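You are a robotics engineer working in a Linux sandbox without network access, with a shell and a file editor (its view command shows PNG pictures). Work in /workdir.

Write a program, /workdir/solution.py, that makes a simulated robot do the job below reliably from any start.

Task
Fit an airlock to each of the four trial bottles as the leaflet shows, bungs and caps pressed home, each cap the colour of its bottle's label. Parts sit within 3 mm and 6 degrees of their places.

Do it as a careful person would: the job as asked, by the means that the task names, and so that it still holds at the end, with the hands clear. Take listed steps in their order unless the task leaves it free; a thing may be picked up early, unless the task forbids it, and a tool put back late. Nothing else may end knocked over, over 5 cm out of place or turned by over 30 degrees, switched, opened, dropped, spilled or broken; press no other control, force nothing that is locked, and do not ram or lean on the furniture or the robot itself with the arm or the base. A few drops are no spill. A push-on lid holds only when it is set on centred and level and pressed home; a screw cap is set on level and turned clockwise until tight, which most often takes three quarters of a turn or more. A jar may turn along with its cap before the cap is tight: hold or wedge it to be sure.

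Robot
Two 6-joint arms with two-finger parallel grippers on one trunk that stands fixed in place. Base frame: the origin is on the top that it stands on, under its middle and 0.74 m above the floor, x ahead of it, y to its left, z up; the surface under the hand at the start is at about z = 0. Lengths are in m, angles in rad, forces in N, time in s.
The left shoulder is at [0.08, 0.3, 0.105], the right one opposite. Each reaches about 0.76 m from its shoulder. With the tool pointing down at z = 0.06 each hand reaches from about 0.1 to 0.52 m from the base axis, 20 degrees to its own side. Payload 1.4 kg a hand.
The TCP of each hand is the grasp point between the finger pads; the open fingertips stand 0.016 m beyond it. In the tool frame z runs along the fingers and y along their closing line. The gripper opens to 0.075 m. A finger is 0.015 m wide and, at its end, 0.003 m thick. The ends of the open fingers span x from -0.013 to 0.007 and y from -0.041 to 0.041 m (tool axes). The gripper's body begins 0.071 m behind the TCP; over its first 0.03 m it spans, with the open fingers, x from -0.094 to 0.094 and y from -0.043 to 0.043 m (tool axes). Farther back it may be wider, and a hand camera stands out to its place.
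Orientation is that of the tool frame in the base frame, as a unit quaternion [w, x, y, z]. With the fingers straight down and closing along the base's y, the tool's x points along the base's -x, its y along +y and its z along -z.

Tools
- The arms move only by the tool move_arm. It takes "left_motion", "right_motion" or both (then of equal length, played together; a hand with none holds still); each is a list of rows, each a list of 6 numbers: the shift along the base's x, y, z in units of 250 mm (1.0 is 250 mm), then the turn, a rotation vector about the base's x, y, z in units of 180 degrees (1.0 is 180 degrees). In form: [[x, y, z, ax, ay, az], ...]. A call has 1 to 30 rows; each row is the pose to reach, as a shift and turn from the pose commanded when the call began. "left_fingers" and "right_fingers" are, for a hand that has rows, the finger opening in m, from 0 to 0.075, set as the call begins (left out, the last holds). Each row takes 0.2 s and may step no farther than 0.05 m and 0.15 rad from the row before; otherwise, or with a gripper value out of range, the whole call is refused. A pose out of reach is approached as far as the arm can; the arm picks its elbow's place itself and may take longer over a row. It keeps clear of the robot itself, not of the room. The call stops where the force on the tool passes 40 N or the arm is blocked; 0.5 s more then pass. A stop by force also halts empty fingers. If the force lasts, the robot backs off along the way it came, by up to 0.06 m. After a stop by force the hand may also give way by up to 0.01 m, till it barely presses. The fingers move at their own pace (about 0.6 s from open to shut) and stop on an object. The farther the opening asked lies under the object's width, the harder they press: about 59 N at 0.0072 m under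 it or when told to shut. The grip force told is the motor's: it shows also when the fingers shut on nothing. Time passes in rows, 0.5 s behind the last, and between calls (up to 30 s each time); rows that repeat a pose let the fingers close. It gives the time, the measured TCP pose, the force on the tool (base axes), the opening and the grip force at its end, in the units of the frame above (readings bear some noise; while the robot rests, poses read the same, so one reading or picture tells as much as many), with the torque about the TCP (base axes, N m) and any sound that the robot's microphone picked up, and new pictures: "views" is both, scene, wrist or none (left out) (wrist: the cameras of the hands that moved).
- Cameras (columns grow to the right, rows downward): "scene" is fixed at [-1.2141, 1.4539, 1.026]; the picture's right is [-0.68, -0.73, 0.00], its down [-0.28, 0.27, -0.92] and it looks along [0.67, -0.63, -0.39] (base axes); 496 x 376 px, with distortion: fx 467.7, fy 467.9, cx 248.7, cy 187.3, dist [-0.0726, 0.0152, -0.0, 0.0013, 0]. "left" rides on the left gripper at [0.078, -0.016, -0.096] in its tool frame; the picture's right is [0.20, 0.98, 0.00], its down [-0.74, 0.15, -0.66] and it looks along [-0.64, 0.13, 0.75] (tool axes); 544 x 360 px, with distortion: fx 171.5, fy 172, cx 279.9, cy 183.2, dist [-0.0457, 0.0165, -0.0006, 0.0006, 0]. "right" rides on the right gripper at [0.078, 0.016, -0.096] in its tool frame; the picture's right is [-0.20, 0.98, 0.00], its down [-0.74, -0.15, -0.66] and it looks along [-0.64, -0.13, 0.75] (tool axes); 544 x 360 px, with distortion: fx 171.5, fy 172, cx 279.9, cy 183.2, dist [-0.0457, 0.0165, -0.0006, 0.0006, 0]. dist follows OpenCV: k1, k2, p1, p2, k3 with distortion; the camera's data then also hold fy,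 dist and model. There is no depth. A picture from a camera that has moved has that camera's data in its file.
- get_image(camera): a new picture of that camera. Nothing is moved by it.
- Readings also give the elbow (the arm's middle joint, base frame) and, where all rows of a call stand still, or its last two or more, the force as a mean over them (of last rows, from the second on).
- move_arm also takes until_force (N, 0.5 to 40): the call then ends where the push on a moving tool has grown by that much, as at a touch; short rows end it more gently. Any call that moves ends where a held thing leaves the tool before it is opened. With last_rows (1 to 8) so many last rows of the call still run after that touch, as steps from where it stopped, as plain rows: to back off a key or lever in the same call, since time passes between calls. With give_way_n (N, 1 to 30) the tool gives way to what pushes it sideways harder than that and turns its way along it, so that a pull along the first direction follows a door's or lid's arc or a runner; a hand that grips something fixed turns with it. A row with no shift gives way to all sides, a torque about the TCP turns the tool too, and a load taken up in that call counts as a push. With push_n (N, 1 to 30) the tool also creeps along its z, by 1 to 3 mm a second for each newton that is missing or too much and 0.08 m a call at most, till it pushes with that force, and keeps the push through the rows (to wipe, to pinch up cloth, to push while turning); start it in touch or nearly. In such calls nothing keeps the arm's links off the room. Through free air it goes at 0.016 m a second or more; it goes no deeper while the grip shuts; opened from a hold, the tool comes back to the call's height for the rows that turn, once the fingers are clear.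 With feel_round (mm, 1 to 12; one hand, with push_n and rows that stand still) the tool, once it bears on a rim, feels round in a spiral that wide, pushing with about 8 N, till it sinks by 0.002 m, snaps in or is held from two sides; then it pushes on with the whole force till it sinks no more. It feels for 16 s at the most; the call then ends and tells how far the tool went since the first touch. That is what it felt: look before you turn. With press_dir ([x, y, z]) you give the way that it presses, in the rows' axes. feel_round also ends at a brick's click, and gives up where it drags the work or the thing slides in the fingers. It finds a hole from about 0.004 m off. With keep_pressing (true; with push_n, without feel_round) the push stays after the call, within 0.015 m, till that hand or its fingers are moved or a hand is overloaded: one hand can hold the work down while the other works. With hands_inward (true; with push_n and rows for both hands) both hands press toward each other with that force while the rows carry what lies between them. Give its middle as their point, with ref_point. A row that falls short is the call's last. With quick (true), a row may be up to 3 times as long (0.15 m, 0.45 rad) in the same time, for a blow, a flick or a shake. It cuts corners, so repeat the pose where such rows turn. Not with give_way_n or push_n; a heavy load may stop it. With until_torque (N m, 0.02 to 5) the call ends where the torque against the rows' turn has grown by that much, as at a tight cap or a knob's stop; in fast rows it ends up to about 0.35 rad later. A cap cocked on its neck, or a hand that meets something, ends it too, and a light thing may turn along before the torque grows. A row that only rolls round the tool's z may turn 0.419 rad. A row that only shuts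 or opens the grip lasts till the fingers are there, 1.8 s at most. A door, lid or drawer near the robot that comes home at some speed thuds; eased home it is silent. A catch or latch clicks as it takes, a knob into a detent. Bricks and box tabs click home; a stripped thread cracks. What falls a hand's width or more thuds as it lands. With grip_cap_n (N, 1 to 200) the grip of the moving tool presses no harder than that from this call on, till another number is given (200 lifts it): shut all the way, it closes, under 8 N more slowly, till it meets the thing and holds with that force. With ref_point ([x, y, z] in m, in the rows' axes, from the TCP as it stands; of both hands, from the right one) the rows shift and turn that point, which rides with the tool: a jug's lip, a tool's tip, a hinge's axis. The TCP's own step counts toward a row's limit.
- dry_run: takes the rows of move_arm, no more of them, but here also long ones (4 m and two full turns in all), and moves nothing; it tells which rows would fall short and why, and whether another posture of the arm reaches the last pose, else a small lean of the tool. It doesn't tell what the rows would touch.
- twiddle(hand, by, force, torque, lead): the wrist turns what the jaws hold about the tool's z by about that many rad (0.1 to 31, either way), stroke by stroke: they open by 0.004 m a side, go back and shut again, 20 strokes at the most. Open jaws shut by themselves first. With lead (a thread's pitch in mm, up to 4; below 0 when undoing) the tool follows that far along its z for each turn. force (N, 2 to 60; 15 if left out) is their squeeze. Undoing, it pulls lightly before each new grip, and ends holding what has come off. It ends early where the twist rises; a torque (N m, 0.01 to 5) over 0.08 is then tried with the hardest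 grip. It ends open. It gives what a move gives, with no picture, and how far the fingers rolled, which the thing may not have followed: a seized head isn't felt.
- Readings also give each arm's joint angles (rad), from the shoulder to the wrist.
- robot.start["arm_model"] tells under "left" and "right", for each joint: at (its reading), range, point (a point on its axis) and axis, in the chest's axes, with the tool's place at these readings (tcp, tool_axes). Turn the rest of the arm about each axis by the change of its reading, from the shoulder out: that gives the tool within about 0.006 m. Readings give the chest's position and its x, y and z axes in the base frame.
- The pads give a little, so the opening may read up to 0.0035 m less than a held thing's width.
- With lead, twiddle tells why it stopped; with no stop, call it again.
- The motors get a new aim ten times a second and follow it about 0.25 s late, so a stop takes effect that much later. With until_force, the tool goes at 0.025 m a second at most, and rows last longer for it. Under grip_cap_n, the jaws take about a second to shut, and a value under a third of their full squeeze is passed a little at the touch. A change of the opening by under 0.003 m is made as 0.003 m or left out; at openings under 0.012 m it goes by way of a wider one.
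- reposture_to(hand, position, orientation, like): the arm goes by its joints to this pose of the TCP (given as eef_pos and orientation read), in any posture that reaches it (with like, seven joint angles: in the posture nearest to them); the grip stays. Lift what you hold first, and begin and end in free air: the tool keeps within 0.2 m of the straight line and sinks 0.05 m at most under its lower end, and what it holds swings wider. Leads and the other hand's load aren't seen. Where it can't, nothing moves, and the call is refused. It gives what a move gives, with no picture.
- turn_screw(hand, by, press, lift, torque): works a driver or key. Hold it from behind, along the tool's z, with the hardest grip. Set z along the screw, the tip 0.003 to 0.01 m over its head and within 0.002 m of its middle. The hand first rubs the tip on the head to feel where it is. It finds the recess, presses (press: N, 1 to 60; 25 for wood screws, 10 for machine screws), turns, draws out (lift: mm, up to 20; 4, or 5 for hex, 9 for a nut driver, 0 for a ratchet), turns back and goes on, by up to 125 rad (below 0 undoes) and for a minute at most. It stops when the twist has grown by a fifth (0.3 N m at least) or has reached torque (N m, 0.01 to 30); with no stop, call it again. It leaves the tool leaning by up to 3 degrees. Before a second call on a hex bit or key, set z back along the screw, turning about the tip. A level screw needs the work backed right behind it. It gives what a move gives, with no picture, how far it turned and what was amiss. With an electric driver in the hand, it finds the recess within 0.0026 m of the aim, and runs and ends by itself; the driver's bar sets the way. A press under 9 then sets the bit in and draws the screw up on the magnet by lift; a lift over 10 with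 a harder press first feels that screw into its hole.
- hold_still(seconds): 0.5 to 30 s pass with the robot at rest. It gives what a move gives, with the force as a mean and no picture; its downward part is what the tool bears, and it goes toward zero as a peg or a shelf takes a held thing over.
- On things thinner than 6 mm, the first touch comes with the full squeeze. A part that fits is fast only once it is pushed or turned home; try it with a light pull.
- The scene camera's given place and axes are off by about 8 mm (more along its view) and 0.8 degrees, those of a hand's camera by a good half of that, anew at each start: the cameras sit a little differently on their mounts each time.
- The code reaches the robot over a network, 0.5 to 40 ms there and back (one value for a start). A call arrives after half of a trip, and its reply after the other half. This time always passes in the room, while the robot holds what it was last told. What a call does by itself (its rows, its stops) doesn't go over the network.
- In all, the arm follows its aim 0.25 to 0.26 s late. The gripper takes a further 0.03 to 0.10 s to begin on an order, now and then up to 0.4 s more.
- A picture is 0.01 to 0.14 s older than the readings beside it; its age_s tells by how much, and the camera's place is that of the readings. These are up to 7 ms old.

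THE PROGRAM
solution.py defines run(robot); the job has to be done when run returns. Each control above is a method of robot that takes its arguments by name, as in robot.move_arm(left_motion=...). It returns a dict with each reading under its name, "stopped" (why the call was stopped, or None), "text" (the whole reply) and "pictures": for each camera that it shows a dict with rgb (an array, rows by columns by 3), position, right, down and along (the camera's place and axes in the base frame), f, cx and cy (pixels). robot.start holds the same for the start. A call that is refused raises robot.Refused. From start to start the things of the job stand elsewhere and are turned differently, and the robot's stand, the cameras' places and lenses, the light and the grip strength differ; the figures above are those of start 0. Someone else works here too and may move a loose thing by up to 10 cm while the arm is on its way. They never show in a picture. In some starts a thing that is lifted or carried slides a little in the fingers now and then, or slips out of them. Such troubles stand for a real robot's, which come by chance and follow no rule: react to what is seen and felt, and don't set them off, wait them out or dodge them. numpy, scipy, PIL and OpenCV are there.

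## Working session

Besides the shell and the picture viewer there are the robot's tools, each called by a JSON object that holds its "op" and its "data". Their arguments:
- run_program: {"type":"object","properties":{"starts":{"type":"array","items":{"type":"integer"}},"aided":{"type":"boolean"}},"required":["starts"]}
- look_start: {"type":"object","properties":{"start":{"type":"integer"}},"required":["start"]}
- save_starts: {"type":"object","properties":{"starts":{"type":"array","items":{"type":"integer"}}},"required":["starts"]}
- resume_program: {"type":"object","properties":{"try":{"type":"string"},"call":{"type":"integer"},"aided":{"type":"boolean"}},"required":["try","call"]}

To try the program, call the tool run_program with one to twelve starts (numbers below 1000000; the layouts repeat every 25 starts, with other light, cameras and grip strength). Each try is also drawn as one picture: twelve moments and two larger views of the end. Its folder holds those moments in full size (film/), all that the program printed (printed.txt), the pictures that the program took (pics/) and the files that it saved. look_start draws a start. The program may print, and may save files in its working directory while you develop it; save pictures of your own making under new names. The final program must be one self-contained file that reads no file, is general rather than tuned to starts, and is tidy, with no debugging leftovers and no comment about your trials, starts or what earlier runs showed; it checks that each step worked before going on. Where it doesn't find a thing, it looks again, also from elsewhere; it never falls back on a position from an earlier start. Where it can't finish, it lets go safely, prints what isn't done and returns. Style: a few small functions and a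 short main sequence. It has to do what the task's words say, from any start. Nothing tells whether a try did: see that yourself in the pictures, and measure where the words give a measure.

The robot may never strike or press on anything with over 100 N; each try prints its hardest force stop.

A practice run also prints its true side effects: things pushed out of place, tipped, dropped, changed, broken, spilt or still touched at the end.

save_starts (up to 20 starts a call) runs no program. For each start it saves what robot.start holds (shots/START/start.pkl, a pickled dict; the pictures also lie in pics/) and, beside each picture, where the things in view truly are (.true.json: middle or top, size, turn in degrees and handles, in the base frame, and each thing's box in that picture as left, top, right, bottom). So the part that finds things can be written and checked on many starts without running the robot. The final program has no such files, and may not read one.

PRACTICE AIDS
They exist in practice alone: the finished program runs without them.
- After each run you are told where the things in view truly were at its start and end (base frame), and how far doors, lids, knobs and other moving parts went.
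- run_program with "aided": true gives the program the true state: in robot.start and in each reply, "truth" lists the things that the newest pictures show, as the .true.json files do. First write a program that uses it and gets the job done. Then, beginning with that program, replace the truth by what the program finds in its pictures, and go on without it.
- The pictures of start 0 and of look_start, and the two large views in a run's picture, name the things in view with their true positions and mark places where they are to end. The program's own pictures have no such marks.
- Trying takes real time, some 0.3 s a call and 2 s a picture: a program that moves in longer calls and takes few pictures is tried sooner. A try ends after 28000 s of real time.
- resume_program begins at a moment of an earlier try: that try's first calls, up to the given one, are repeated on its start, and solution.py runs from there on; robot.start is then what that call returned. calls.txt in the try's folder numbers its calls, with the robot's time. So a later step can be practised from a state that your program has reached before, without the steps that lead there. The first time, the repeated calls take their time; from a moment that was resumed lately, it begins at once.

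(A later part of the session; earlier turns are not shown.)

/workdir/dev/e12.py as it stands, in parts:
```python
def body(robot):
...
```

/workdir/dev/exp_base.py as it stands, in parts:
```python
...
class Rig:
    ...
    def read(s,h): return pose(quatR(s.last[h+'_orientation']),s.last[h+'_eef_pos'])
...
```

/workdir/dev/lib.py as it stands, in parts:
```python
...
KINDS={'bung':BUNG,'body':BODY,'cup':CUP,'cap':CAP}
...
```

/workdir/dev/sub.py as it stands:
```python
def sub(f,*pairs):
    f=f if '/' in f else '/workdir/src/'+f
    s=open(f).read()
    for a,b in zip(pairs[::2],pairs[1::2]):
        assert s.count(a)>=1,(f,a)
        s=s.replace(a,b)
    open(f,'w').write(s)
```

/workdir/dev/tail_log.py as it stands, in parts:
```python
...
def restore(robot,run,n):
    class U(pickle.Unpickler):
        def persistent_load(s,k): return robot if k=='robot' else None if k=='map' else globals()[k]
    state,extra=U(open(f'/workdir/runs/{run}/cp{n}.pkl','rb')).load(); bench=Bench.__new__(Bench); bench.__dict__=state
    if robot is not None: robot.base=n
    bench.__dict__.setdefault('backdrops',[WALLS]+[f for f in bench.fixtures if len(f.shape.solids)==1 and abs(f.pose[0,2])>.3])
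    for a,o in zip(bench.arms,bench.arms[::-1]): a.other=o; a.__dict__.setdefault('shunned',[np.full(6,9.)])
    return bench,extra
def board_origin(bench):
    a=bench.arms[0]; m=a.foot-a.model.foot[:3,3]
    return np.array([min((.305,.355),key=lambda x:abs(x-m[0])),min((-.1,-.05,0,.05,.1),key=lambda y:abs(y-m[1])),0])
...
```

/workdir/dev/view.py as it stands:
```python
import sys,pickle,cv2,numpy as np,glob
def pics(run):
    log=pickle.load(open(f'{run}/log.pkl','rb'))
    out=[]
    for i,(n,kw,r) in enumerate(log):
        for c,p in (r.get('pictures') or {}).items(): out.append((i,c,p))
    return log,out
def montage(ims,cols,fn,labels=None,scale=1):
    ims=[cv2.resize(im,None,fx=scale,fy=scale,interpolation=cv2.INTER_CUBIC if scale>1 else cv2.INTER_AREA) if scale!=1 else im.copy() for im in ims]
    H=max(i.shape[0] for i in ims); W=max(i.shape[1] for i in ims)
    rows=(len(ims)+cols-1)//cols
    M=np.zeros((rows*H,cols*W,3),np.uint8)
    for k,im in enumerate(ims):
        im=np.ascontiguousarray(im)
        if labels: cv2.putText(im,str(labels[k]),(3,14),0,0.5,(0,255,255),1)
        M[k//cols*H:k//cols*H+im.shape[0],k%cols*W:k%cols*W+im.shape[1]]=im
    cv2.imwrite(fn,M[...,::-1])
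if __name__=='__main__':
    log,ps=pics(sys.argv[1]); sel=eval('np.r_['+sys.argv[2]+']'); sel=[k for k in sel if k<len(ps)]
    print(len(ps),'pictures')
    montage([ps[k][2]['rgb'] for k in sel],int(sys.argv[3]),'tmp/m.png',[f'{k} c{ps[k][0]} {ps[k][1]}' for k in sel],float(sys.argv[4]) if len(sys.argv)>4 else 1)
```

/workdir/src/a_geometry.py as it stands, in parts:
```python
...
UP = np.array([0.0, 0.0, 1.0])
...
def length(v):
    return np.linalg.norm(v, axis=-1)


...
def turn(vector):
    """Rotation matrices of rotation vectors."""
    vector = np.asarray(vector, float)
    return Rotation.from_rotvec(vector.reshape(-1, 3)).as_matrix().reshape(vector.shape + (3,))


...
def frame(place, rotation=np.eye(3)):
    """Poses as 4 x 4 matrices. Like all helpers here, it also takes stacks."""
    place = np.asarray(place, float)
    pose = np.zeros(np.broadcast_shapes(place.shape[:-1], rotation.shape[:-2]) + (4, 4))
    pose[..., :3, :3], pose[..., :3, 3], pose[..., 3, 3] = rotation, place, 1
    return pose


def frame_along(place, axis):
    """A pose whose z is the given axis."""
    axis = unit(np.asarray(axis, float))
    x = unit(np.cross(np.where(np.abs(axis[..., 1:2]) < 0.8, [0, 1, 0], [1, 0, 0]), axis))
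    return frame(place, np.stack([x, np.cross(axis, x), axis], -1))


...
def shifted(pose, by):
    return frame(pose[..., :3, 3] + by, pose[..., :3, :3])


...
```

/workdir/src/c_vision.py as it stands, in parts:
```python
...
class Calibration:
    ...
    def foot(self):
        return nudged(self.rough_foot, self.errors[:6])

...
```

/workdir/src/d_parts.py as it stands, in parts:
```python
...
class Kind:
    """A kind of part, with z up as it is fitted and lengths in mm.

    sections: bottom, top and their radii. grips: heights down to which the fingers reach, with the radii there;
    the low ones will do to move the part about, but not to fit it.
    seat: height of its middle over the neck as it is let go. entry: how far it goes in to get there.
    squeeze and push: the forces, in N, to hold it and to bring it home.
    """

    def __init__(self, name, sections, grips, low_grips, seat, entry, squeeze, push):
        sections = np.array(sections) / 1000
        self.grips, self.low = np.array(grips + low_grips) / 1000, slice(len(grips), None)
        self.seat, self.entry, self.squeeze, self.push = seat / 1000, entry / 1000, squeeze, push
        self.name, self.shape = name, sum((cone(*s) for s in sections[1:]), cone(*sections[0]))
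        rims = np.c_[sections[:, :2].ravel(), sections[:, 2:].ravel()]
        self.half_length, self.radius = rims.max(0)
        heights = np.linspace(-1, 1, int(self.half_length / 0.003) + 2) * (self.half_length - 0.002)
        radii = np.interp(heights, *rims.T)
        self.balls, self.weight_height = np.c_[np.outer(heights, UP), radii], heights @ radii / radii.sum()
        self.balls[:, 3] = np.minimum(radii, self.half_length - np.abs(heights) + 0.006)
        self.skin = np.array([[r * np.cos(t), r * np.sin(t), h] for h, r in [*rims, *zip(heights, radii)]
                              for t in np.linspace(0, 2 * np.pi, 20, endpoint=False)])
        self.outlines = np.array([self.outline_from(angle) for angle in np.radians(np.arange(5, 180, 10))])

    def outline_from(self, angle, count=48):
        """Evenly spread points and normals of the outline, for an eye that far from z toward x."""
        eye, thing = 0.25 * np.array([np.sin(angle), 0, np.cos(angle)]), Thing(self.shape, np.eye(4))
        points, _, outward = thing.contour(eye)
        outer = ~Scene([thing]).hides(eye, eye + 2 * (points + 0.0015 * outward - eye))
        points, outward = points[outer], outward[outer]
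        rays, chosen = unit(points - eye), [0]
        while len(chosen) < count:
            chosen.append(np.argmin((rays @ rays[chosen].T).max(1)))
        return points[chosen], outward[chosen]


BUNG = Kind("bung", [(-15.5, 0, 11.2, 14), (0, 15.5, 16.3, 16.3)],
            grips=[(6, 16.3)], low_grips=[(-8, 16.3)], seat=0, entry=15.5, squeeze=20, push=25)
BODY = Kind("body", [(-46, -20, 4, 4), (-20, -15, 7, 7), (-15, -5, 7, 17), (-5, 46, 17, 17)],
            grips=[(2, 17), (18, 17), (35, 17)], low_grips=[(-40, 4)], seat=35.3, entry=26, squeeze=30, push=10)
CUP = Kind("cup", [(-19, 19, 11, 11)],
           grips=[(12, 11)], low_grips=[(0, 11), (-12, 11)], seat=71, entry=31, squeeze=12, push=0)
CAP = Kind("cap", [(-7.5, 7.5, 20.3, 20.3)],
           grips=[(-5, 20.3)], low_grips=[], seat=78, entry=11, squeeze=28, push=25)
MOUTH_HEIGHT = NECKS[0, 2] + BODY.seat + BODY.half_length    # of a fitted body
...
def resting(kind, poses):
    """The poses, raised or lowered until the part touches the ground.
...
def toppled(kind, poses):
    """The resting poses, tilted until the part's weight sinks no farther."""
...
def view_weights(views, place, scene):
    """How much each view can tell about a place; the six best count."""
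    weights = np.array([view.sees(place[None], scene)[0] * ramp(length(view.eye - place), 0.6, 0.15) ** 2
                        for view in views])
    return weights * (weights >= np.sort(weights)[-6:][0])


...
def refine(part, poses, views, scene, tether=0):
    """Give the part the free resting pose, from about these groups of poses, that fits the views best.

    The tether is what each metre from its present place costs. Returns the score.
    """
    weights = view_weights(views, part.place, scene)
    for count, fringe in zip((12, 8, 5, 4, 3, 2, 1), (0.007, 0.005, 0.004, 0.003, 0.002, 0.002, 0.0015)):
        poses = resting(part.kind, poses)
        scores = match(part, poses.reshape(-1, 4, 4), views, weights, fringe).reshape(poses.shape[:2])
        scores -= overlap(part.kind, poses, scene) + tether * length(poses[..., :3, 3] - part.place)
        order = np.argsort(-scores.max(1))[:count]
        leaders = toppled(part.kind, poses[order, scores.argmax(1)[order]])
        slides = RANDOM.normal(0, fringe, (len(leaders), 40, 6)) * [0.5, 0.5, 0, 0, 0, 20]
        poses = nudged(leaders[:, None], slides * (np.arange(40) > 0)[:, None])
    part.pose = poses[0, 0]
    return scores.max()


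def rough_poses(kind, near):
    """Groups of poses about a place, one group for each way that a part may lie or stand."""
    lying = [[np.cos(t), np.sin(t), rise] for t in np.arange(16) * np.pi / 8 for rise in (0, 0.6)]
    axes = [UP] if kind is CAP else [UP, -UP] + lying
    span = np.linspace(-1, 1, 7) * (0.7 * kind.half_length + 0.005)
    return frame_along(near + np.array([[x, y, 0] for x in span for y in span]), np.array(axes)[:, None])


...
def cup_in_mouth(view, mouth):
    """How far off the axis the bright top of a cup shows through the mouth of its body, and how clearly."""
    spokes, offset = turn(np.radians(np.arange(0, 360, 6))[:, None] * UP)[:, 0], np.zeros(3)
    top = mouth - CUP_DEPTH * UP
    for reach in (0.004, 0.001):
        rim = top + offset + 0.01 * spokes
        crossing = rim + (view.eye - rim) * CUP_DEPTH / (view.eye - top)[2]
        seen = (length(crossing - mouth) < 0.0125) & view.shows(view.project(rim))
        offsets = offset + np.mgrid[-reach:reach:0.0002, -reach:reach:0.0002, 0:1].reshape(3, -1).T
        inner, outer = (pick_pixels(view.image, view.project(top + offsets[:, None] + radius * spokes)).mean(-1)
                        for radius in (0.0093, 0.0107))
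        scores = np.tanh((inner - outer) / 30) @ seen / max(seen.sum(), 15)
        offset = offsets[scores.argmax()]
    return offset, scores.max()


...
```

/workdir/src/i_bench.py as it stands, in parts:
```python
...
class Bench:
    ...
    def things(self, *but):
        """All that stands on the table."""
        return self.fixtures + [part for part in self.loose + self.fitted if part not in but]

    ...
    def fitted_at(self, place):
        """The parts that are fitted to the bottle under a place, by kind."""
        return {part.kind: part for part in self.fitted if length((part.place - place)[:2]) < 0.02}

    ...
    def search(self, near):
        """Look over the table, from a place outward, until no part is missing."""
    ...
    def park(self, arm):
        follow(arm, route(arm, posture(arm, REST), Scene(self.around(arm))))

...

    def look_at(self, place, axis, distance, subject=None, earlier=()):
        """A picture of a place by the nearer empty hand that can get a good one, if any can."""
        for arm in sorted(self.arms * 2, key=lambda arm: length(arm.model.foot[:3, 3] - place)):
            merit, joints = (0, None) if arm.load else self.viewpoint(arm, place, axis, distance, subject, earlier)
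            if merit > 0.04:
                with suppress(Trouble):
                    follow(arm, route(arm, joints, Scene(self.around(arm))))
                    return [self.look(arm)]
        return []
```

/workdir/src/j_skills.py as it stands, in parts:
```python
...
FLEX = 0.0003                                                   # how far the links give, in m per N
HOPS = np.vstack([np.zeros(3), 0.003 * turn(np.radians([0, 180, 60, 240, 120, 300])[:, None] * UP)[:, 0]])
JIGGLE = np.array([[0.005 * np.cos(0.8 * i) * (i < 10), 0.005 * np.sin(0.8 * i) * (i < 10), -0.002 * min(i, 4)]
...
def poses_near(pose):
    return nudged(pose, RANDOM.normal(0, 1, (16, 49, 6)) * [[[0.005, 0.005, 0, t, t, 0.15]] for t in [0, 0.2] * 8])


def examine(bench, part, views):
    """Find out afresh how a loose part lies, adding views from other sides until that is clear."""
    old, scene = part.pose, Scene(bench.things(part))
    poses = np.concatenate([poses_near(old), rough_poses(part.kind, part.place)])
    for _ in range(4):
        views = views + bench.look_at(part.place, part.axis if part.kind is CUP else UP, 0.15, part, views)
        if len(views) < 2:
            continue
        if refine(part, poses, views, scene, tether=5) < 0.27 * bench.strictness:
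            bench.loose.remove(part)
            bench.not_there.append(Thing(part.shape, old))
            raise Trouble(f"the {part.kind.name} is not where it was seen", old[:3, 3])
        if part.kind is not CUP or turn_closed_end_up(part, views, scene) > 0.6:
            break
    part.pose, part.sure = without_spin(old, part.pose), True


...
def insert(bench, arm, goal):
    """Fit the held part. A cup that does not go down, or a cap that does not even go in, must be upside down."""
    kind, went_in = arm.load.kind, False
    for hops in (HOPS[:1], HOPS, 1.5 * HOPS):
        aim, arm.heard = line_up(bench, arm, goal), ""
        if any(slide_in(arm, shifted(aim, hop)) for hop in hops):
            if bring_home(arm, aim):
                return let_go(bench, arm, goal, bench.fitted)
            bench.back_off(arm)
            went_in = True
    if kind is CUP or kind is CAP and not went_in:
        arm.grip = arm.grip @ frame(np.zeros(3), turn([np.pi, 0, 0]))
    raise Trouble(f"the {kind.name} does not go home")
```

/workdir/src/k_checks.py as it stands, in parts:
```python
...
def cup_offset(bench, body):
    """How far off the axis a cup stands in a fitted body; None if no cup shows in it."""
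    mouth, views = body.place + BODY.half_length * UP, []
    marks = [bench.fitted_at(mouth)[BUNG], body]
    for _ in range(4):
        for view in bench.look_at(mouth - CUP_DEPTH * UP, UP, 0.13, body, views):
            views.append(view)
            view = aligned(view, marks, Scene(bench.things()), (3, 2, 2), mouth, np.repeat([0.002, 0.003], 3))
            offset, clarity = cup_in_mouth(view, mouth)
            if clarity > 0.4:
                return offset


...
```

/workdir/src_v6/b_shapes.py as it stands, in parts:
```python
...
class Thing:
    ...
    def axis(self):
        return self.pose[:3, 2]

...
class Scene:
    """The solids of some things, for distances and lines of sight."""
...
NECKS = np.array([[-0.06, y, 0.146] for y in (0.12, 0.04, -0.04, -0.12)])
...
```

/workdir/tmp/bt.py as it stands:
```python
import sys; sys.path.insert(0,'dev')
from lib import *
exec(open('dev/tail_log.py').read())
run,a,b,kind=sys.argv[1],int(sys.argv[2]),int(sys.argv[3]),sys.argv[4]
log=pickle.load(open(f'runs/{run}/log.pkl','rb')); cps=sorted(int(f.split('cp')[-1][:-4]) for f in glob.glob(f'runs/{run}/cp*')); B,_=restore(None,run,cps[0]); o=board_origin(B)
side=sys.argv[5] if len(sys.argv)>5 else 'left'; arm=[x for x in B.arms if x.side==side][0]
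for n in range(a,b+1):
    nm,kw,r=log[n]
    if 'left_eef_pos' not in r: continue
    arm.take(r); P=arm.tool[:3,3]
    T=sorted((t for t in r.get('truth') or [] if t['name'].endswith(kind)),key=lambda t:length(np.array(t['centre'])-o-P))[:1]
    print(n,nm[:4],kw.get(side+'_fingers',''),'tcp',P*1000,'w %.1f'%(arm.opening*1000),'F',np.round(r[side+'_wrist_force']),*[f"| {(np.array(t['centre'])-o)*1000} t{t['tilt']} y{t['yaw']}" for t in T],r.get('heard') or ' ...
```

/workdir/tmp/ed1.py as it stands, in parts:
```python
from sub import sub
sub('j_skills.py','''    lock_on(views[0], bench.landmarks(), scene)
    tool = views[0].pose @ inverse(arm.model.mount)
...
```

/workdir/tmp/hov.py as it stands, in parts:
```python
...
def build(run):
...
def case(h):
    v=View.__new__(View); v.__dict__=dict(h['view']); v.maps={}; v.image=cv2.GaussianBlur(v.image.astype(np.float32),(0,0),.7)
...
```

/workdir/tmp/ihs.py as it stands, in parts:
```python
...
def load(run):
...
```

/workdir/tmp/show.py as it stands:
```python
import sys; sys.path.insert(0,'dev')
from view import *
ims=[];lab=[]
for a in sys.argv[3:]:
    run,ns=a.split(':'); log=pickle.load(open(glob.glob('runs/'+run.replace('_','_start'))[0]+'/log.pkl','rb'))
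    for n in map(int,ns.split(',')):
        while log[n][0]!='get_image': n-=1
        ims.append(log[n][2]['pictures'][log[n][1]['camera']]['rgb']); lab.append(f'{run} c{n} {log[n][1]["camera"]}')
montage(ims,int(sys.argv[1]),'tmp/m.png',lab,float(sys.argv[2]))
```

```bash
cd /workdir && cat > tmp/tilt.py <<'E'
import sys,re; sys.path.insert(0,'dev')
from lib import *
exec(open('dev/tail_log.py').read())
for run in sorted(r for p in sys.argv[1].split(',') for r in glob.glob(f'runs/{p}*')):
    name=os.path.basename(run); log=pickle.load(open(run+'/log.pkl','rb')); cps=sorted(int(f.split('cp')[-1][:-4]) for f in glob.glob(run+'/cp*')); B,_=restore(None,name,cps[0]); o=board_origin(B); S={k:[] for k in range(4)}
    for i,(n,kw,r) in enumerate(log):
        for t in r.get('truth',[]):
            p=np.array(t['centre'])-o; k=np.argmin(length(NECKS[:,:2]-p[:2]))
            if t['name'].endswith('body') and abs(p[2]-.181)<.002 and length(p[:2]-NECKS[k,:2])<.012:
                if not S[k] or S[k][-1][1]!=t['tilt']: S[k].append((i,t['tilt']))
    print(name,S)
E
python3 tmp/tilt.py 036; grep -c "slide False" runs/029*/trace.txt runs/032*/trace.txt | tr '\n' ' ' | sed 's/runs.//g;s/.trace.txt//g'; python3 tmp/bt.py 036_start120 606 634 cap right | cut -c1-200; python3 tmp/show.py 2 1.4 036_104:494,525 036_100:296,301
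```

```text
036_start100 {0: [(379, 1), (382, 0), (547, 2), (548, 0), (553, 2), (554, 0)], 1: [(278, 0), (631, 1), (632, 0)], 2: [(240, 2), (241, 1), (242, 0), (460, 1), (461, 2), (462, 0), (467, 2), (468, 0), (473, 2), (474, 0), (605, 1), (606, 0)], 3: [(203, 1), (205, 0)]}
036_start104 {0: [(328, 2), (331, 0)], 1: [(270, 2), (271, 1), (272, 0)], 2: [(230, 1), (233, 0), (476, 2), (477, 0), (482, 2), (483, 0), (490, 1), (491, 0), (501, 1), (502, 2), (503, 0), (508, 2), (509, 0), (515, 2), (516, 0), (521, 2), (522, 0), (533, 1), (535, 0), (538, 1), (539, 2), (540, 0), (544, 1), (546, 0), (549, 2), (551, 0), (564, 1), (565, 0), (570, 2), (571, 0), (576, 2), (577, 0), (584, 2), (585, 0), (722, 1), (723, 0)], 3: [(189, 0), (383, 1), (384, 2), (385, 0), (389, 1), (390, 2), (391, 0), (398, 2), (400, 0), (403, 1), (404, 2), (405, 0), (414, 2), (416, 0), (421, 2), (423, 0)]}
036_start106 {0: [(346, 0), (637, 1), (639, 0)], 1: [(289, 0), (472, 2), (473, 0), (478, 2), (479, 0), (590, 1), (591, 0), (597, 1), (598, 0), (599, 1), (601, 0)], 2: [(250, 2), (253, 0), (566, 1), (567, 0)], 3: [(207, 0)]}
036_start108 {0: [(349, 1), (351, 0), (531, 2), (533, 0), (537, 2), (538, 0)], 1: [(289, 0)], 2: [(233, 1), (234, 0), (436, 1), (437, 2), (438, 0), (443, 1), (444, 2), (445, 0), (449, 1), (450, 2), (451, 0), (455, 2), (456, 0)], 3: [(189, 1), (192, 0), (564, 1), (566, 0)]}
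036_start109 {0: [(370, 0), (596, 1), (597, 2), (598, 0), (603, 2), (605, 0), (608, 1), (609, 2), (610, 0), (722, 1), (723, 0)], 1: [(309, 2), (312, 0), (690, 1), (691, 0)], 2: [(266, 0), (495, 2), (497, 0), (501, 1), (502, 2), (503, 0)], 3: [(215, 2), (216, 1), (217, 2), (218, 0), (433, 2), (435, 0), (440, 2), (442, 0), (447, 1), (448, 2), (449, 0)]}
036_start112 {0: [(320, 1), (322, 0), (669, 1), (670, 0)], 1: [(284, 0), (484, 1), (485, 2), (486, 0), (489, 2), (491, 0), (495, 2), (497, 0), (502, 1), (503, 2), (504, 0), (512, 2), (514, 0), (518, 2), (520, 0), (524, 1), (525, 2), (526, 0), (530, 2), (532, 0)], 2: [(239, 1), (242, 0)], 3: [(192, 2), (195, 0), (376, 2), (377, 0), (381, 1), (382, 2), (383, 0), (392, 2), (394, 0), (400, 2), (401, 0)]}
036_start115 {0: [(348, 1), (349, 0), (653, 1), (654, 0), (655, 1), (656, 0)], 1: [(289, 1), (291, 0), (489, 1), (490, 0), (492, 1), (493, 0), (508, 2), (509, 0), (513, 1), (514, 2), (515, 0), (519, 2), (520, 0)], 2: [(228, 1), (230, 0), (452, 1), (453, 2), (454, 0), (458, 2), (459, 0)], 3: [(190, 2), (193, 0)]}
036_start117 {0: [(353, 1), (354, 0), (659, 1), (661, 0), (662, 1), (664, 0)], 1: [(293, 1), (295, 0), (630, 1), (631, 0)], 2: [(253, 2), (254, 1), (255, 0), (452, 2), (454, 0), (459, 2), (460, 0), (464, 1), (465, 0), (469, 2), (470, 0), (599, 1), (600, 0)], 3: [(210, 0)]}
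036_start120 {0: [(343, 0)], 1: [(283, 1), (286, 0), (496, 1), (497, 2), (498, 0), (501, 1), (502, 2), (503, 0), (506, 1), (507, 2), (508, 0), (706, 1), (709, 0)], 2: [(232, 0), (233, 1), (235, 0), (610, 1), (611, 0), (627, 1), (628, 0), (647, 1), (648, 0), (662, 2), (663, 0)], 3: [(197, 1), (198, 0), (407, 2), (408, 0), (413, 2), (414, 0)]}
036_start121 {0: [(327, 2), (330, 0), (644, 1), (645, 0)], 1: [(289, 2), (290, 1), (291, 0)], 2: [(254, 1), (256, 0), (417, 1), (418, 2), (419, 0), (422, 1), (423, 2), (424, 0), (428, 1), (429, 2), (430, 0)], 3: [(221, 1), (223, 0), (543, 1), (544, 0), (547, 1), (548, 0)]}
036_start123 {0: [(363, 1), (366, 0), (646, 1), (647, 0), (648, 1), (650, 0)], 1: [(306, 1), (307, 0), (488, 1), (489, 2), (490, 0), (495, 2), (496, 0), (614, 1), (615, 0), (618, 1), (619, 0)], 2: [(248, 1), (250, 0)], 3: [(210, 1), (212, 0), (554, 1), (556, 0), (558, 1), (559, 0)]}
036_start124 {0: [(353, 1), (356, 0), (631, 1), (633, 0)], 1: [(309, 2), (310, 1), (312, 0)], 2: [(268, 1), (269, 2), (270, 0), (439, 2), (441, 0), (445, 2), (446, 0), (450, 1), (451, 2), (452, 0)], 3: [(222, 1), (225, 0), (548, 1), (550, 0)]}
029_start101:1 029_start102:1 029_start103:1 029_start104:0 029_start106:3 029_start107:3 029_start111:1 029_start113:5 029_start117:0 029_start119:1 029_start121:1 029_start122:4 032_start100:4 032_start106:0 032_start107:8 032_start108:0 032_start109:39 032_start110:1 032_start112:16 032_start114:1 032_start115:1 032_start121:0 032_start122:3 032_start123:4 607 move  tcp [-60.5 -40.2 245.2] w 39.8 F [0. 1. 1.] | [-60. -40. 241.] t1 y-165.0  
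608 move  tcp [-60.7 -39.9 239.6] w 39.8 F [1. 1. 1.] | [-60. -40. 236.] t1 y-165.0  
609 move  tcp [-60.7 -39.6 243.6] w 39.8 F [-0. -0.  1.] | [-60. -39. 240.] t1 y-165.0  
610 move  tcp [-59.5 -38.6 238.3] w 39.8 F [ 0. -0.  2.] | [-59. -38. 235.] t1 y-165.0  
611 move  tcp [-61.7 -41.4 240.8] w 39.8 F [-3. -2. -4.] | [-61. -41. 237.] t3 y-165.0  
612 move  tcp [-59.3 -40.2 253.6] w 39.8 F [-0. -1. -0.] | [-58. -40. 250.] t2 y176.0  
613 move  tcp [-59.5 -39.9 246.5] w 39.8 F [1. 1. 1.] | [-59. -40. 243.] t2 y175.0  
616 move  tcp [-60.  -40.2 241.4] w 39.8 F [2. 2. 0.] | [-59. -40. 238.] t2 y175.0  
617 move  tcp [-59.9 -39.6 242.7] w 39.8 F [1. 0. 1.] | [-59. -40. 239.] t1 y175.0  
618 move  tcp [-60.8 -40.8 241.9] w 39.8 F [1. 1. 1.] | [-60. -41. 238.] t1 y175.0  
619 move  tcp [-60.4 -40.6 244.2] w 39.8 F [0. 1. 0.] | [-60. -40. 240.] t1 y175.0  
620 move  tcp [-60.2 -40.4 244.2] w 39.8 F [0. 0. 1.] | [-60. -40. 240.] t1 y175.0  
621 move  tcp [-60.6 -39.6 239.2] w 39.8 F [0. 1. 1.] | [-60. -40. 235.] t1 y175.0  
622 move  tcp [-60.9 -39.5 243.6] w 39.8 F [1. 0. 1.] | [-60. -39. 240.] t1 y175.0  
623 move  tcp [-60.8 -39.7 240.5] w 39.8 F [2. 1. 0.] | [-60. -40. 237.] t1 y175.0  
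624 move  tcp [-61.1 -40.4 241.6] w 39.8 F [0. 1. 1.] | [-60. -40. 238.] t1 y175.0  
625 move  tcp [-61.  -40.3 243.7] w 39.8 F [1. 1. 0.] | [-60. -40. 240.] t1 y175.0  
626 move  tcp [-60.9 -39.6 243.5] w 39.8 F [1. 0. 1.] | [-60. -40. 240.] t1 y175.0  
627 move  tcp [-59.6 -38.3 238.3] w 39.8 F [-0.  1.  3.] | [-59. -38. 235.] t1 y175.0  
628 move  tcp [-61.2 -41.  240. ] w 39.8 F [ 1.  1. -1.] | [-61. -41. 236.] t3 y175.0  
629 move  tcp [-58.6 -37.8 239.7] w 39.8 F [0. 1. 0.] | [-58. -38. 236.] t2 y175.0  
630 move  tcp [-58.  -39.8 243.1] w 39.8 F [0. 0. 2.] | [-57. -40. 239.] t1 y175.0  
631 move  tcp [-56.7 -40.4 242. ] w 39.8 F [1. 1. 0.] | [-56. -40. 238.] t1 y175.0  
632 move  tcp [-56.7 -40.4 242.6] w 39.8 F [3. 3. 2.] | [-56. -40. 239.] t1 y175.0  
633 move  tcp [-56.8 -41.3 241.9] w 39.8 F [1. 1. 1.] | [-57. -41. 238.] t1 y175.0  
634 move  tcp [-57.1 -41.  245.7] w 39.8 F [1. 3. 2.] | [-57. -41. 242.] t1 y175.0  
```

View /workdir/tmp/m.png

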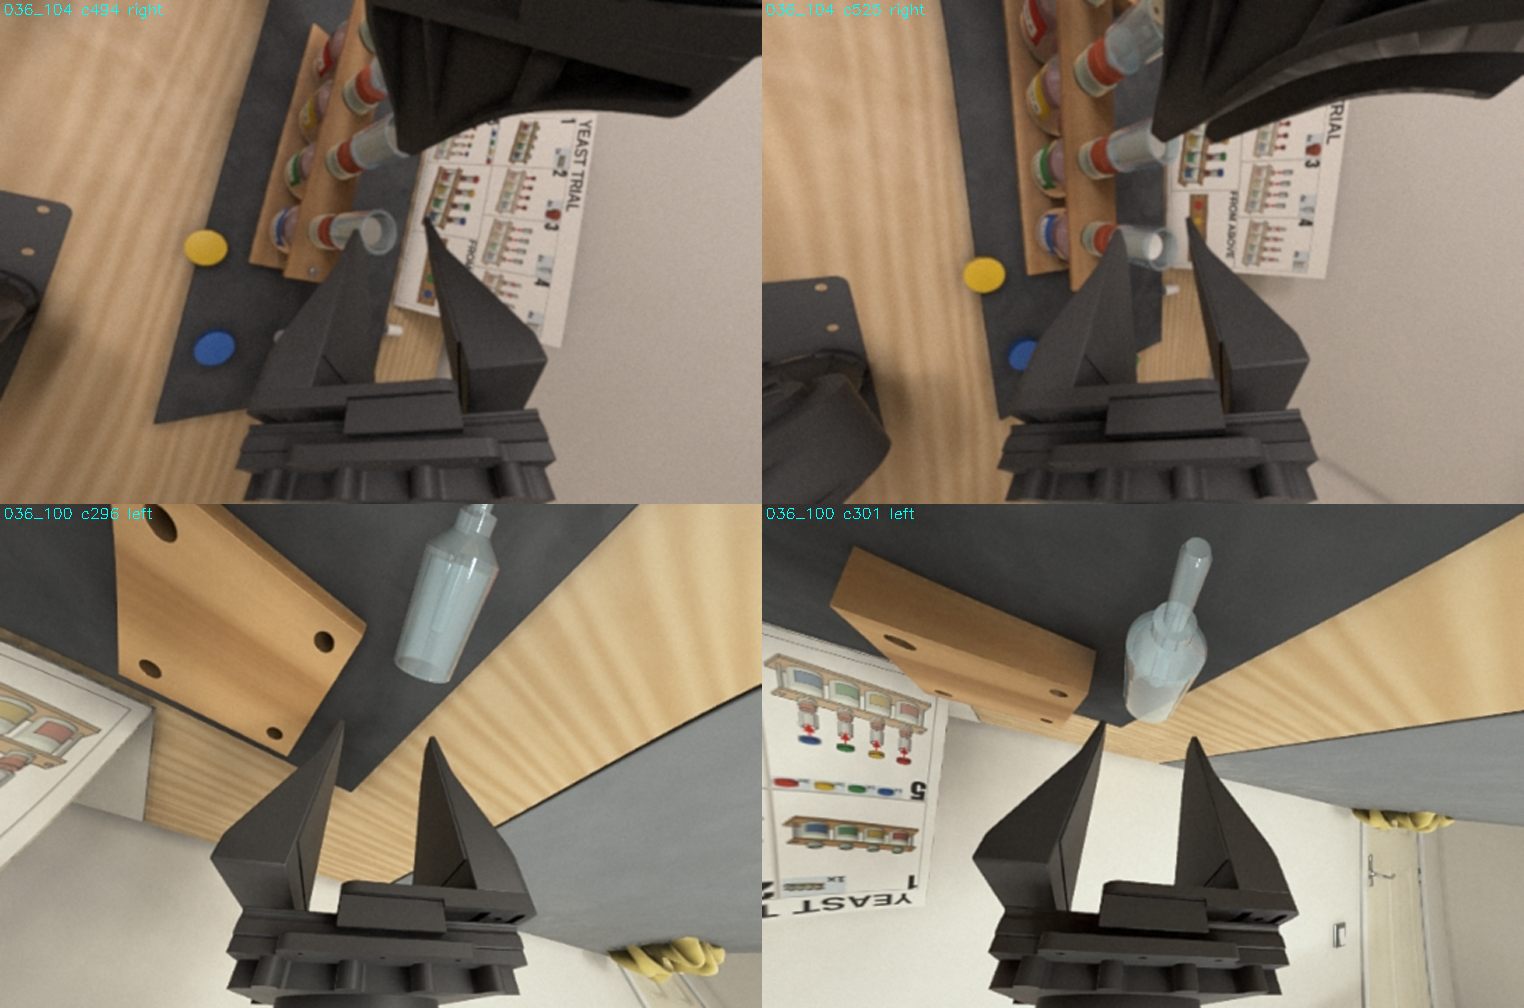

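```bash
cd /workdir && python3 - <<'E'
import glob,re,numpy as np
D={}
for f in sorted(glob.glob('runs/029*/trace.txt')+glob.glob('runs/03[26]*/trace.txt')):
    kind=None;seq=''
    for l in open(f):
        m=re.search(r'plan (\w+) (\w+)',l)
        if m: kind=m[2] if m[2] in('bung','body','cup') else 'cap'; side=m[1]; seq=''
        if ' hand ' in l: seq+='|'
        if 'slide' in l:
            ok='True' in l; seq+='Y' if ok else 'n'
            if seq.count('n')+seq.count('Y')==1 and kind=='cap': D.setdefault((f[5:8],side,ok),[]).append(np.array(re.search(r'\[(.*?)\]',l)[1].split(),float))
            if ok and 'n' in seq: print(f[5:17],kind,side,seq)
for k,v in sorted(D.items()): v=np.array(v); print(k,len(v),v.mean(0).round(1),v.std(0).round(1))
E
ls tmp | tr '\n' ' '; cat tmp/det.py 2>/dev/null | head -40
```

```text
029_start101 cap right |n|Y
029_start102 body left |n|Y
029_start103 body left |n|Y
029_start106 cup left ||n|nY
029_start106 cap right |n|Y
029_start107 body left |n|Y
029_start107 body right ||n|Y
029_start111 cap right |n|Y
029_start113 body left |n|nnnnY
029_start119 cap right |n|Y
029_start121 cap right |n|Y
029_start122 bung left |n|Y
029_start122 body right ||n|nnY
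032_start100 bung left ||n|nnnY
032_start107 cap right |n|nnnnnnn|Y
032_start109 body left |n|nnY
032_start109 body left |n|nnY
032_start109 cup right |||n|nnY
032_start110 cap right |n|Y
032_start112 cap right |n|Y
032_start114 cap right |n|Y
032_start115 cap right |n|Y
032_start122 cup right |n|nY
032_start122 cap right |n|Y
032_start123 body left |n|nnnY
036_start109 body left |n|Y
036_start120 cap right |n|nnnnnnn|Y
036_start121 cap right |n|nnY
('029', 'left', True) 6 [ 0.3 -0.4  3.4] [0.4 0.7 3.9]
('029', 'right', False) 5 [ 0.4  1.4 11.4] [0.2 0.5 0.4]
('029', 'right', True) 38 [0.3 0.4 5. ] [0.6 0.8 4. ]
('032', 'left', False) 1 [ 2.1  1.  13.8] [0. 0. 0.]
('032', 'left', True) 3 [-0.1 -0.3  1.9] [0.4 0.6 1. ]
('032', 'right', False) 7 [ 0.6  1.2 10.1] [0.3 0.7 2.9]
('032', 'right', True) 36 [-0.   0.1  1.8] [0.6 0.4 1. ]
('036', 'left', True) 2 [ 0.5 -0.3  2.4] [0.4 0.6 0.1]
('036', 'right', False) 2 [ 2.2  1.6 11. ] [1.2 0.4 0.6]
('036', 'right', True) 44 [0.2 0.2 1.8] [0.5 0.5 0.6]
a.png ba.py back.pkl back.py back2.py back3.pkl back3.py back4.py back5.py back6.py back7.py back8.py back9.py bd.py bias.py bodycol.npy bodycol.py bore.py bore2.py bore3.py bore4.py bore5.py br.py bs.py bt.py cal.py cal10.py cal11.py cal2.py cal3.py cal4.py cal5.py cal6.py cal7.py cal8.py cal9.py calls.py capst.py cl.py col.py col2.pkl col2.py crop.py cup29.py cupih.py cups.py cv.py det.py dry.pkl dry.py dry2.py e1.py ed1.py ends.py err.py fall.py fin.py fl.py fl2.py fr.py fr2.py guard.py hand.py hov.py hov2.pkl hov2.py hovs.py hv.py ih.py ihs.py ins.py ins2.py ins3.py iv.py kp.py l120.py lab.py leaf.py leaf2.py leaf3.py lk.py lv.py m.png mont.py near.py neck.py o.txt occ.npy odd.py off.py oor.py ov.py patch.py plan.py plan_new.txt prop.py reach.py reach2.py sc.py scenes0.png scenes1.png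 selfc.pkl selfc.py selfc2.py settle.py shape.py short.py show.py slides.py stray.py stray2.py survey_opt.py sw.py t.py t1.py t2.py t3.py t4.py tilt.py tilt2.py tilts.py tips.py top.py top2.py topv.py tr.py tr2.py two.py two_cup.npy tx.py w117.py why.py wide.pkl wide.py wob.py import os; os.environ['OMP_NUM_THREADS']=os.environ['OPENBLAS_NUM_THREADS']='1'
import sys; sys.path.insert(0,'dev')
from lib import *
import lib
from multiprocessing import Pool
def one(run):
    cv2.setNumThreads(1); views,P,M,_=cached(run); t=time.time(); fx=FURNITURE+[find_leaflet(views,Scene(FURNITURE))]
    exec(os.environ.get('X',''),globals()); F=find_parts(ALL_PARTS,views,fx,.33); W=list(ALL_PARTS); [W.remove((p.kind,p.colour)) for p in F]; F+=find_parts(W,views,fx+F,.33); s=''; lo={}; used=[]
    for p in F: p.score=match(p,p.pose[None],views,view_weights(views,p.place,Scene(fx)),.0015)[0]
    pickle.dump([(p.kind.name,p.colour,p.pose) for p in F],open('cache/det'+run[-3:]+'.pkl','wb'))
    for k,c,c0,tilt,yaw in P:
        f=[p for p in F if p.colour==c]; p=min(f,key=lambda p:length(p.place-c0)) if f else None
        if p is None or length(p.place-c0)>.02:
            q=Part(globals()[k.upper()],frame(c0),c); sc=refine(q,rough_poses(q.kind,c0),views,Scene(fx))
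            s+=f' MISSED {c} {(c0*1000).round()} t{tilt} (local {sc:.2f} e{length(q.place-c0)*1000:.0f});'; continue
        used.append(p); tl=np.degrees(np.arccos(p.axis[2].clip(-1,1))); e=length(p.place-c0)*1000; lo[k]=min(lo.get(k,9),p.score)
        if e>4.5 or (abs(tl-tilt) if k in('bung','body') or FLIP else min(abs(tl-tilt),abs(180-tl-tilt)))>7: s+=f' {c} {(c0*1000).round()} e{e:.0f} t{tilt}/{tl:.0f};'
    s+=''.join(f' EXTRA {p.colour} {(p.place*1000).round()} {p.score:.2f};' for p in F if p not in used)
    for k in ('body','cup'):
        rf=lib.refine; G=[]; lib.refine=lambda p,*a:G.append((rf(p,*a),p)) or G[-1][0]; find_parts([(KINDS[k],k)],views,fx+F,9); lib.refine=rf
        g=max(G,key=lambda g:g[0],default=(0,))
        if g[0]>.2: s+=f' ghost {k} {g[0]:.2f}{(g[1].place*1000).round()}'
    return f'{run[-3:]} {time.time()-t:.0f}s leaf {fx[-1].place[1]*1000:.0f} min '+' '.join(f'{lo.get(k,0):.2f}' for k in('bung','body','cup','cap'))+s
FLIP=len(sys.argv)>2
if __name__=='__main__':
    for s in Pool(2).imap(one,surveys(sys.argv[1])): print(s,flush=True)
```

```bash
cd /workdir && cp cache/det100.pkl /tmp/det100.bak && (time python3 tmp/det.py '*' > tmp/det_old.txt) 2>&1 | grep real; export PYTHONPATH=dev:$PYTHONPATH && python3 - <<'E'
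from sub import sub
sub('d_parts.py','''        self.balls, self.weight_height = np.c_[np.outer(heights, UP), radii], heights @ radii / radii.sum()
''','''        self.weight_height, self.bulk_height = (np.average(heights, weights=radii ** power) for power in (1, 3))
        self.balls = np.c_[np.outer(heights, UP), radii]
''',
'''    def outline_from(self''','''    def bulk(self, poses):
        """The middle of the part's thick end, which is what stands out in a picture."""
        return poses[..., :3, 3] + self.bulk_height * poses[..., :3, 2]

    def outline_from(self''',
'''    weights = view_weights(views, part.place, scene)
''','''    weights, anchor = view_weights(views, part.place, scene), part.kind.bulk(part.pose)
''','tether * length(poses[..., :3, 3] - part.place)','tether * length(part.kind.bulk(poses) - anchor)',
'''    """Groups of poses about a place, one group for each way that a part may lie or stand."""''',
'''    """Groups of poses with the part's bulk about a place, one group for each way that it may lie or stand."""''',
'''    return frame_along(near + np.array([[x, y, 0] for x in span for y in span]), np.array(axes)[:, None])
''','''    places = near + np.array([[x, y, 0] for x in span for y in span])
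    return frame_along(places, np.array(axes)[:, None]) @ frame(-kind.bulk_height * UP)
''',
'''    squeeze and push:''','''    hop: how far aside to try next if it does not go in. squeeze and push:''',
'seat, entry, squeeze, push):','seat, entry, hop, squeeze, push):',
'''        self.seat, self.entry, self.squeeze, self.push = seat / 1000, entry / 1000, squeeze, push
''','''        self.seat, self.entry, self.hop, self.squeeze, self.push = seat / 1000, entry / 1000, hop / 1000, squeeze, push
''','entry=15.5,','entry=15.5, hop=3,','entry=26,','entry=26, hop=3,','entry=31,','entry=31, hop=3,','entry=11,','entry=11, hop=1.7,',
'''    hop: how far aside to try next if it does not go in. squeeze and push: the forces, in N, to hold it and to bring it home.
''','''    hop: how far aside to try next if it does not go in.
    squeeze and push: the forces, in N, to hold it and to bring it home.
''',
'''        offset = offsets[scores.argmax()]
    return offset, scores.max()
''','''        scores *= length(offsets) < 0.004
        offset = offsets[scores.argmax()]
    return offset, scores.max()
''')
sub('j_skills.py','rough_poses(part.kind, part.place)','rough_poses(part.kind, part.kind.bulk(old))',
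'HOPS = np.vstack([np.zeros(3), 0.003 * turn(np.radians([0, 180, 60, 240, 120, 300])[:, None] * UP)[:, 0]])',
'HOPS = np.vstack([np.zeros(3), turn(np.radians([120, 300, 60, 240, 180, 0])[:, None] * UP)[:, 0]])',
'shifted(aim, hop)','shifted(aim, kind.hop * hop)')
sub('i_bench.py','''    def look_at(self, place''','''    def nearer_first(self, place):
        return sorted(self.arms, key=lambda arm: length(arm.model.foot[:3, 3] - place))

    def look_at(self, place''','''        for arm in sorted(self.arms * 2, key=lambda arm: length(arm.model.foot[:3, 3] - place)):''','''        for arm in np.repeat(self.nearer_first(place), 2):''')
sub('k_checks.py','''    mouth, views = body.place + BODY.half_length * UP, []
    marks = [bench.fitted_at(mouth)[BUNG], body]
''','''    mouth, views, best, clearest = body.place + BODY.half_length * UP, [], None, 0.42
    marks = [bench.fitted_at(mouth)[BUNG], body]
    bench.park(bench.nearer_first(mouth)[1])
''','''            if clarity > 0.4:
                return offset
''','''            if clarity > clearest:
                best, clearest = offset, clarity
        if clearest > 0.6:
            break
    return best
''')
E
python3 -c "
import sys; sys.path.insert(0,'dev')
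from lib import *
print([(k.name,k.weight_height*1000,k.bulk_height*1000) for k in KINDS.values()]); print(HOPS)"; (time python3 tmp/det.py '*' > tmp/det_new.txt) 2>&1 | grep real; paste -d'\n' <(cut -c1-230 tmp/det_old.txt) <(cut -c1-230 tmp/det_new.txt) | sed 's/leaf -\?[0-9]* //'
```

```text
real	3m42.931s
[('bung', np.float64(1.1074085750315252), np.float64(2.9794951854703906)), ('body', np.float64(11.463855421686745), np.float64(18.089749152542375)), ('cup', np.float64(-1.2320479232789825e-15), np.float64(-1.2429460744598464e-15)), ('cap', np.float64(-3.338060875879016e-16), np.float64(-1.9776171916939267e-16))]
[[ 0.    0.    0.  ]
 [-0.5  -0.87  0.  ]
 [ 0.5   0.87  0.  ]
 [ 0.5  -0.87  0.  ]
 [-0.5   0.87  0.  ]
 [-1.   -0.    0.  ]
 [ 1.    0.    0.  ]]
real	3m38.780s
100 17s min 0.68 0.64 0.65 0.51 ghost body 0.28[192. 284.  17.] ghost cup 0.22[-159. -166.   19.]
100 18s min 0.68 0.64 0.65 0.51 ghost body 0.28[-150.  569.   17.] ghost cup 0.22[-159. -166.   19.]
101 16s min 0.71 0.44 0.46 0.56 ghost body 0.22[-272.  561.   17.]
101 17s min 0.71 0.44 0.46 0.56 ghost body 0.23[-272.  560.   17.]
103 17s min 0.79 0.63 0.64 0.70 ghost body 0.26[183. 163.  17.]
103 17s min 0.79 0.63 0.64 0.70 ghost body 0.26[183. 162.  17.]
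105 18s min 0.71 0.11 0.65 0.62 body [  5. 257.  37.] e6 t56/67; ghost cup 0.26[ 38. 271.  47.]
105 18s min 0.71 0.14 0.65 0.62 body [  5. 257.  37.] e6 t56/65; ghost cup 0.23[ 32. 279.  55.]
102 17s min 0.69 0.47 0.63 0.59 ghost body 0.24[ 135. -398.   46.] ghost cup 0.24[ 19. 384.  17.]
102 17s min 0.69 0.47 0.63 0.59 ghost body 0.24[ 135. -398.   46.] ghost cup 0.24[ 19. 385.  17.]
104 17s min 0.78 0.53 0.48 0.63
104 17s min 0.78 0.53 0.48 0.63
106 17s min 0.73 0.58 0.62 0.62 ghost body 0.25[130. 310.  50.] ghost cup 0.24[-239.  244.   11.]
106 17s min 0.73 0.58 0.62 0.62 ghost body 0.32[133. 314.  44.] ghost cup 0.24[-239.  243.   11.]
107 18s min 0.41 0.46 0.44 0.50 ghost cup 0.22[ -94. -331.   20.]
107 18s min 0.41 0.46 0.44 0.50 ghost body 0.24[ 83. 354.  55.] ghost cup 0.22[ -94. -331.   20.]
108 17s min 0.72 0.42 0.48 0.60 red [  40. -365.   17.] e5 t0/0; ghost body 0.28[183. 163.  17.] ghost cup 0.21[ 174. -190.   13.]
108 17s min 0.72 0.42 0.48 0.60 red [  40. -365.   17.] e5 t0/0; ghost body 0.29[-48. 570.  17.] ghost cup 0.21[ 174. -190.   13.]
109 17s min 0.74 0.61 0.61 0.58 ghost body 0.28[183. 163.  17.] ghost cup 0.29[ 102. -379.   19.]
109 17s min 0.74 0.61 0.61 0.58 ghost body 0.28[183. 162.  17.] ghost cup 0.29[ 102. -379.   19.]
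110 16s min 0.57 0.49 0.57 0.48 ghost body 0.26[-319.  565.   17.] ghost cup 0.22[-388.   65.   11.]
110 16s min 0.57 0.49 0.57 0.48 bung [188. 313.  15.] e2 t74/90; ghost body 0.26[-319.  563.   17.] ghost cup 0.22[ 174. -190.   12.]
111 16s min 0.67 0.52 0.59 0.61 ghost body 0.26[-51. 315.  55.] ghost cup 0.23[174. -17.  11.]
111 16s min 0.67 0.52 0.59 0.61 ghost body 0.32[-261.  523.   17.] ghost cup 0.23[174. -17.  11.]
112 17s min 0.63 0.49 0.70 0.65 ghost body 0.34[194. 255.  17.] ghost cup 0.23[178.  45.  11.]
112 16s min 0.63 0.49 0.70 0.65 ghost body 0.34[193. 255.  17.] ghost cup 0.23[178.  45.  11.]
113 18s min 0.67 0.40 0.53 0.56 ghost body 0.21[182. 167.  17.] ghost cup 0.20[-124.  401.   11.]
113 20s min 0.67 0.40 0.53 0.56 ghost body 0.20[180. 169.  17.] ghost cup 0.20[-143. -295.   28.]
114 17s min 0.69 0.49 0.54 0.54 ghost body 0.28[183. 162.  17.] ghost cup 0.25[-135.  409.   11.]
114 16s min 0.69 0.49 0.54 0.54 ghost body 0.27[183. 163.  17.] ghost cup 0.25[-135.  409.   11.]
115 16s min 0.73 0.48 0.57 0.64 body [221. 332.  17.] e5 t90/90; ghost body 0.24[-324.  522.   17.]
115 16s min 0.73 0.48 0.57 0.65 ghost body 0.23[-122.  567.   17.] ghost cup 0.21[-111. -317.   28.]
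116 16s min 0.62 0.51 0.63 0.53 ghost body 0.34[135. 275.  46.] ghost cup 0.21[ -99. -349.   20.]
116 16s min 0.62 0.51 0.63 0.53 ghost body 0.36[135. 277.  45.] ghost cup 0.21[ -99. -349.   20.]
117 17s min 0.72 0.47 0.55 0.57 body [224. 269.  17.] e5 t90/90; ghost body 0.21[-272.  562.   17.] ghost cup 0.23[-162.  379.   17.]
117 16s min 0.72 0.47 0.55 0.57 ghost body 0.21[-272.  562.   17.] ghost cup 0.22[-163.  381.   16.]
118 17s min 0.70 0.40 0.62 0.72 ghost body 0.27[-303.  565.   17.] ghost cup 0.29[-343.  489.   11.]
118 16s min 0.70 0.40 0.62 0.72 ghost body 0.26[-322.  561.   17.] ghost cup 0.29[-343.  489.   11.]
119 17s min 0.67 0.64 0.68 0.56 ghost body 0.27[-318.  561.   17.] ghost cup 0.24[   7. -217.   28.]
119 16s min 0.62 0.64 0.68 0.56 bung [154. 284.  25.] e12 t0/49; ghost body 0.24[-273.  569.   17.] ghost cup 0.24[   7. -217.   28.]
120 20s min 0.74 0.51 0.55 0.69 ghost body 0.24[-338.  556.   17.] ghost cup 0.22[-129. -326.   28.]
120 19s min 0.74 0.51 0.55 0.69 ghost cup 0.22[-129. -326.   28.]
121 17s min 0.70 0.52 0.55 0.69 ghost body 0.28[ 34. 388.  23.] ghost cup 0.25[-150. -190.   28.]
121 16s min 0.70 0.52 0.55 0.69 ghost body 0.24[ 59. 384.  24.] ghost cup 0.25[-150. -190.   28.]
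122 17s min 0.75 0.54 0.41 0.50 cup [-126. -303.   28.] e5 t0/180; cup [  67. -378.   28.] e5 t0/180; cup [ -33. -244.   28.] e5 t0/180; blue [ 149. -379.   14.] e4 t20/0; ghost body 0.27[-326.  518.   17.] ghost cup 0.23[
122 17s min 0.75 0.54 0.41 0.50 cup [-126. -303.   28.] e5 t0/180; cup [  67. -378.   28.] e5 t0/180; cup [ -33. -244.   28.] e5 t0/180; blue [ 149. -379.   14.] e4 t20/0; ghost body 0.27[-326.  518.   17.] ghost cup 0.23[
123 17s min 0.68 0.52 0.67 0.50 ghost body 0.25[  72. -342.   55.] ghost cup 0.24[180.  18.  11.]
123 16s min 0.69 0.52 0.67 0.51 ghost body 0.28[-41. 388.  21.] ghost cup 0.23[179.  14.  11.]
124 16s min 0.70 0.56 0.69 0.47 ghost body 0.22[115. 310.  52.] ghost cup 0.22[180.  15.  11.]
124 16s min 0.70 0.55 0.69 0.47 ghost body 0.21[103. 311.  53.] ghost cup 0.22[180.  15.  11.]
```

```bash
cd /workdir && cat > tmp/hov3.py <<'E'
import sys; sys.path.insert(0,'tmp')
from hov import *
def one(run):
    cv2.setNumThreads(1); out=[]
    for h in build(run):
        if h['kind'] not in('body','bung') or length(h['pose'][:3,3]-h['true'])>.012: continue
        b,p,v=case(h); others=Scene(b.things(p)); k=p.kind
        good=refine(p,poses_near(p.pose),[v],others,tether=10)
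        if k is BODY and h['tilt']<80: continue
        wrong=[frame_along(k.bulk(p.pose),-p.axis)]
        if k is BUNG: wrong+=[frame_along(k.bulk(p.pose),np.cross(p.axis+[.1,0,0],UP))]+[frame(k.bulk(p.pose))]*(h['tilt']>30)
        for i,w in enumerate(wrong):
            q=copy(p); q.pose=toppled(k,resting(k,(w@frame(-k.bulk_height*UP))[None]))[0]; old=q.pose
            r=copy(q); rival=refine(r,rough_poses(k,k.bulk(old)),[v],others,tether=10); s=refine(q,poses_near(old),[v],others,tether=10)
            out.append((h['run'],h['n'],k.name,h['tilt']>30,i,good,s,rival,q.axis@p.axis,r.axis@p.axis))
    return out
if __name__=='__main__':
    from multiprocessing import Pool
    R=sum(Pool(2).map(one,sorted(r for p in sys.argv[1].split(',') for r in glob.glob(f'runs/{p}*'))),[])
    for key in sorted({r[2:5] for r in R}):
        Q=[r for r in R if r[2:5]==key and r[8]<.9]; M=[r for r in Q if r[6]>max(.4,r[7]-.025)]
        print(key,len(Q),'missed',len(M),'wrong-good',np.percentile([r[6]-r[5] for r in Q],[10,50,90,100]),*['%s/%d:%.2f/%.2f/%.2f'%(r[0],r[1],*r[5:8]) for r in M[:6]])
E
python3 tmp/hov3.py 032,036
```

```text
('body', True, 0) 70 missed 0 wrong-good [-0.3 -0.2 -0.1 -0.1]
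('bung', False, 0) 71 missed 0 wrong-good [-0.4 -0.3 -0.3  0. ]
('bung', False, 1) 71 missed 8 wrong-good [-0.3 -0.2 -0.1 -0. ] 107/112:0.58/0.56/0.56 109/59:0.64/0.53/0.53 109/89:0.75/0.60/0.60 104/59:0.79/0.72/0.70 104/83:0.77/0.65/0.65 109/59:0.64/0.54/0.54
('bung', True, 0) 26 missed 2 wrong-good [-0.3 -0.3 -0.2 -0.1] 109/142:0.68/0.63/0.62 109/154:0.69/0.60/0.60
('bung', True, 1) 26 missed 3 wrong-good [-0.3 -0.3 -0.2 -0.2] 106/118:0.81/0.60/0.60 109/142:0.68/0.48/0.46 109/154:0.69/0.46/0.46
('bung', True, 2) 26 missed 4 wrong-good [-0.3 -0.3 -0.1 -0.1] 106/146:0.82/0.58/0.58 109/142:0.68/0.63/0.63 106/154:0.81/0.57/0.57 109/154:0.69/0.61/0.61
```

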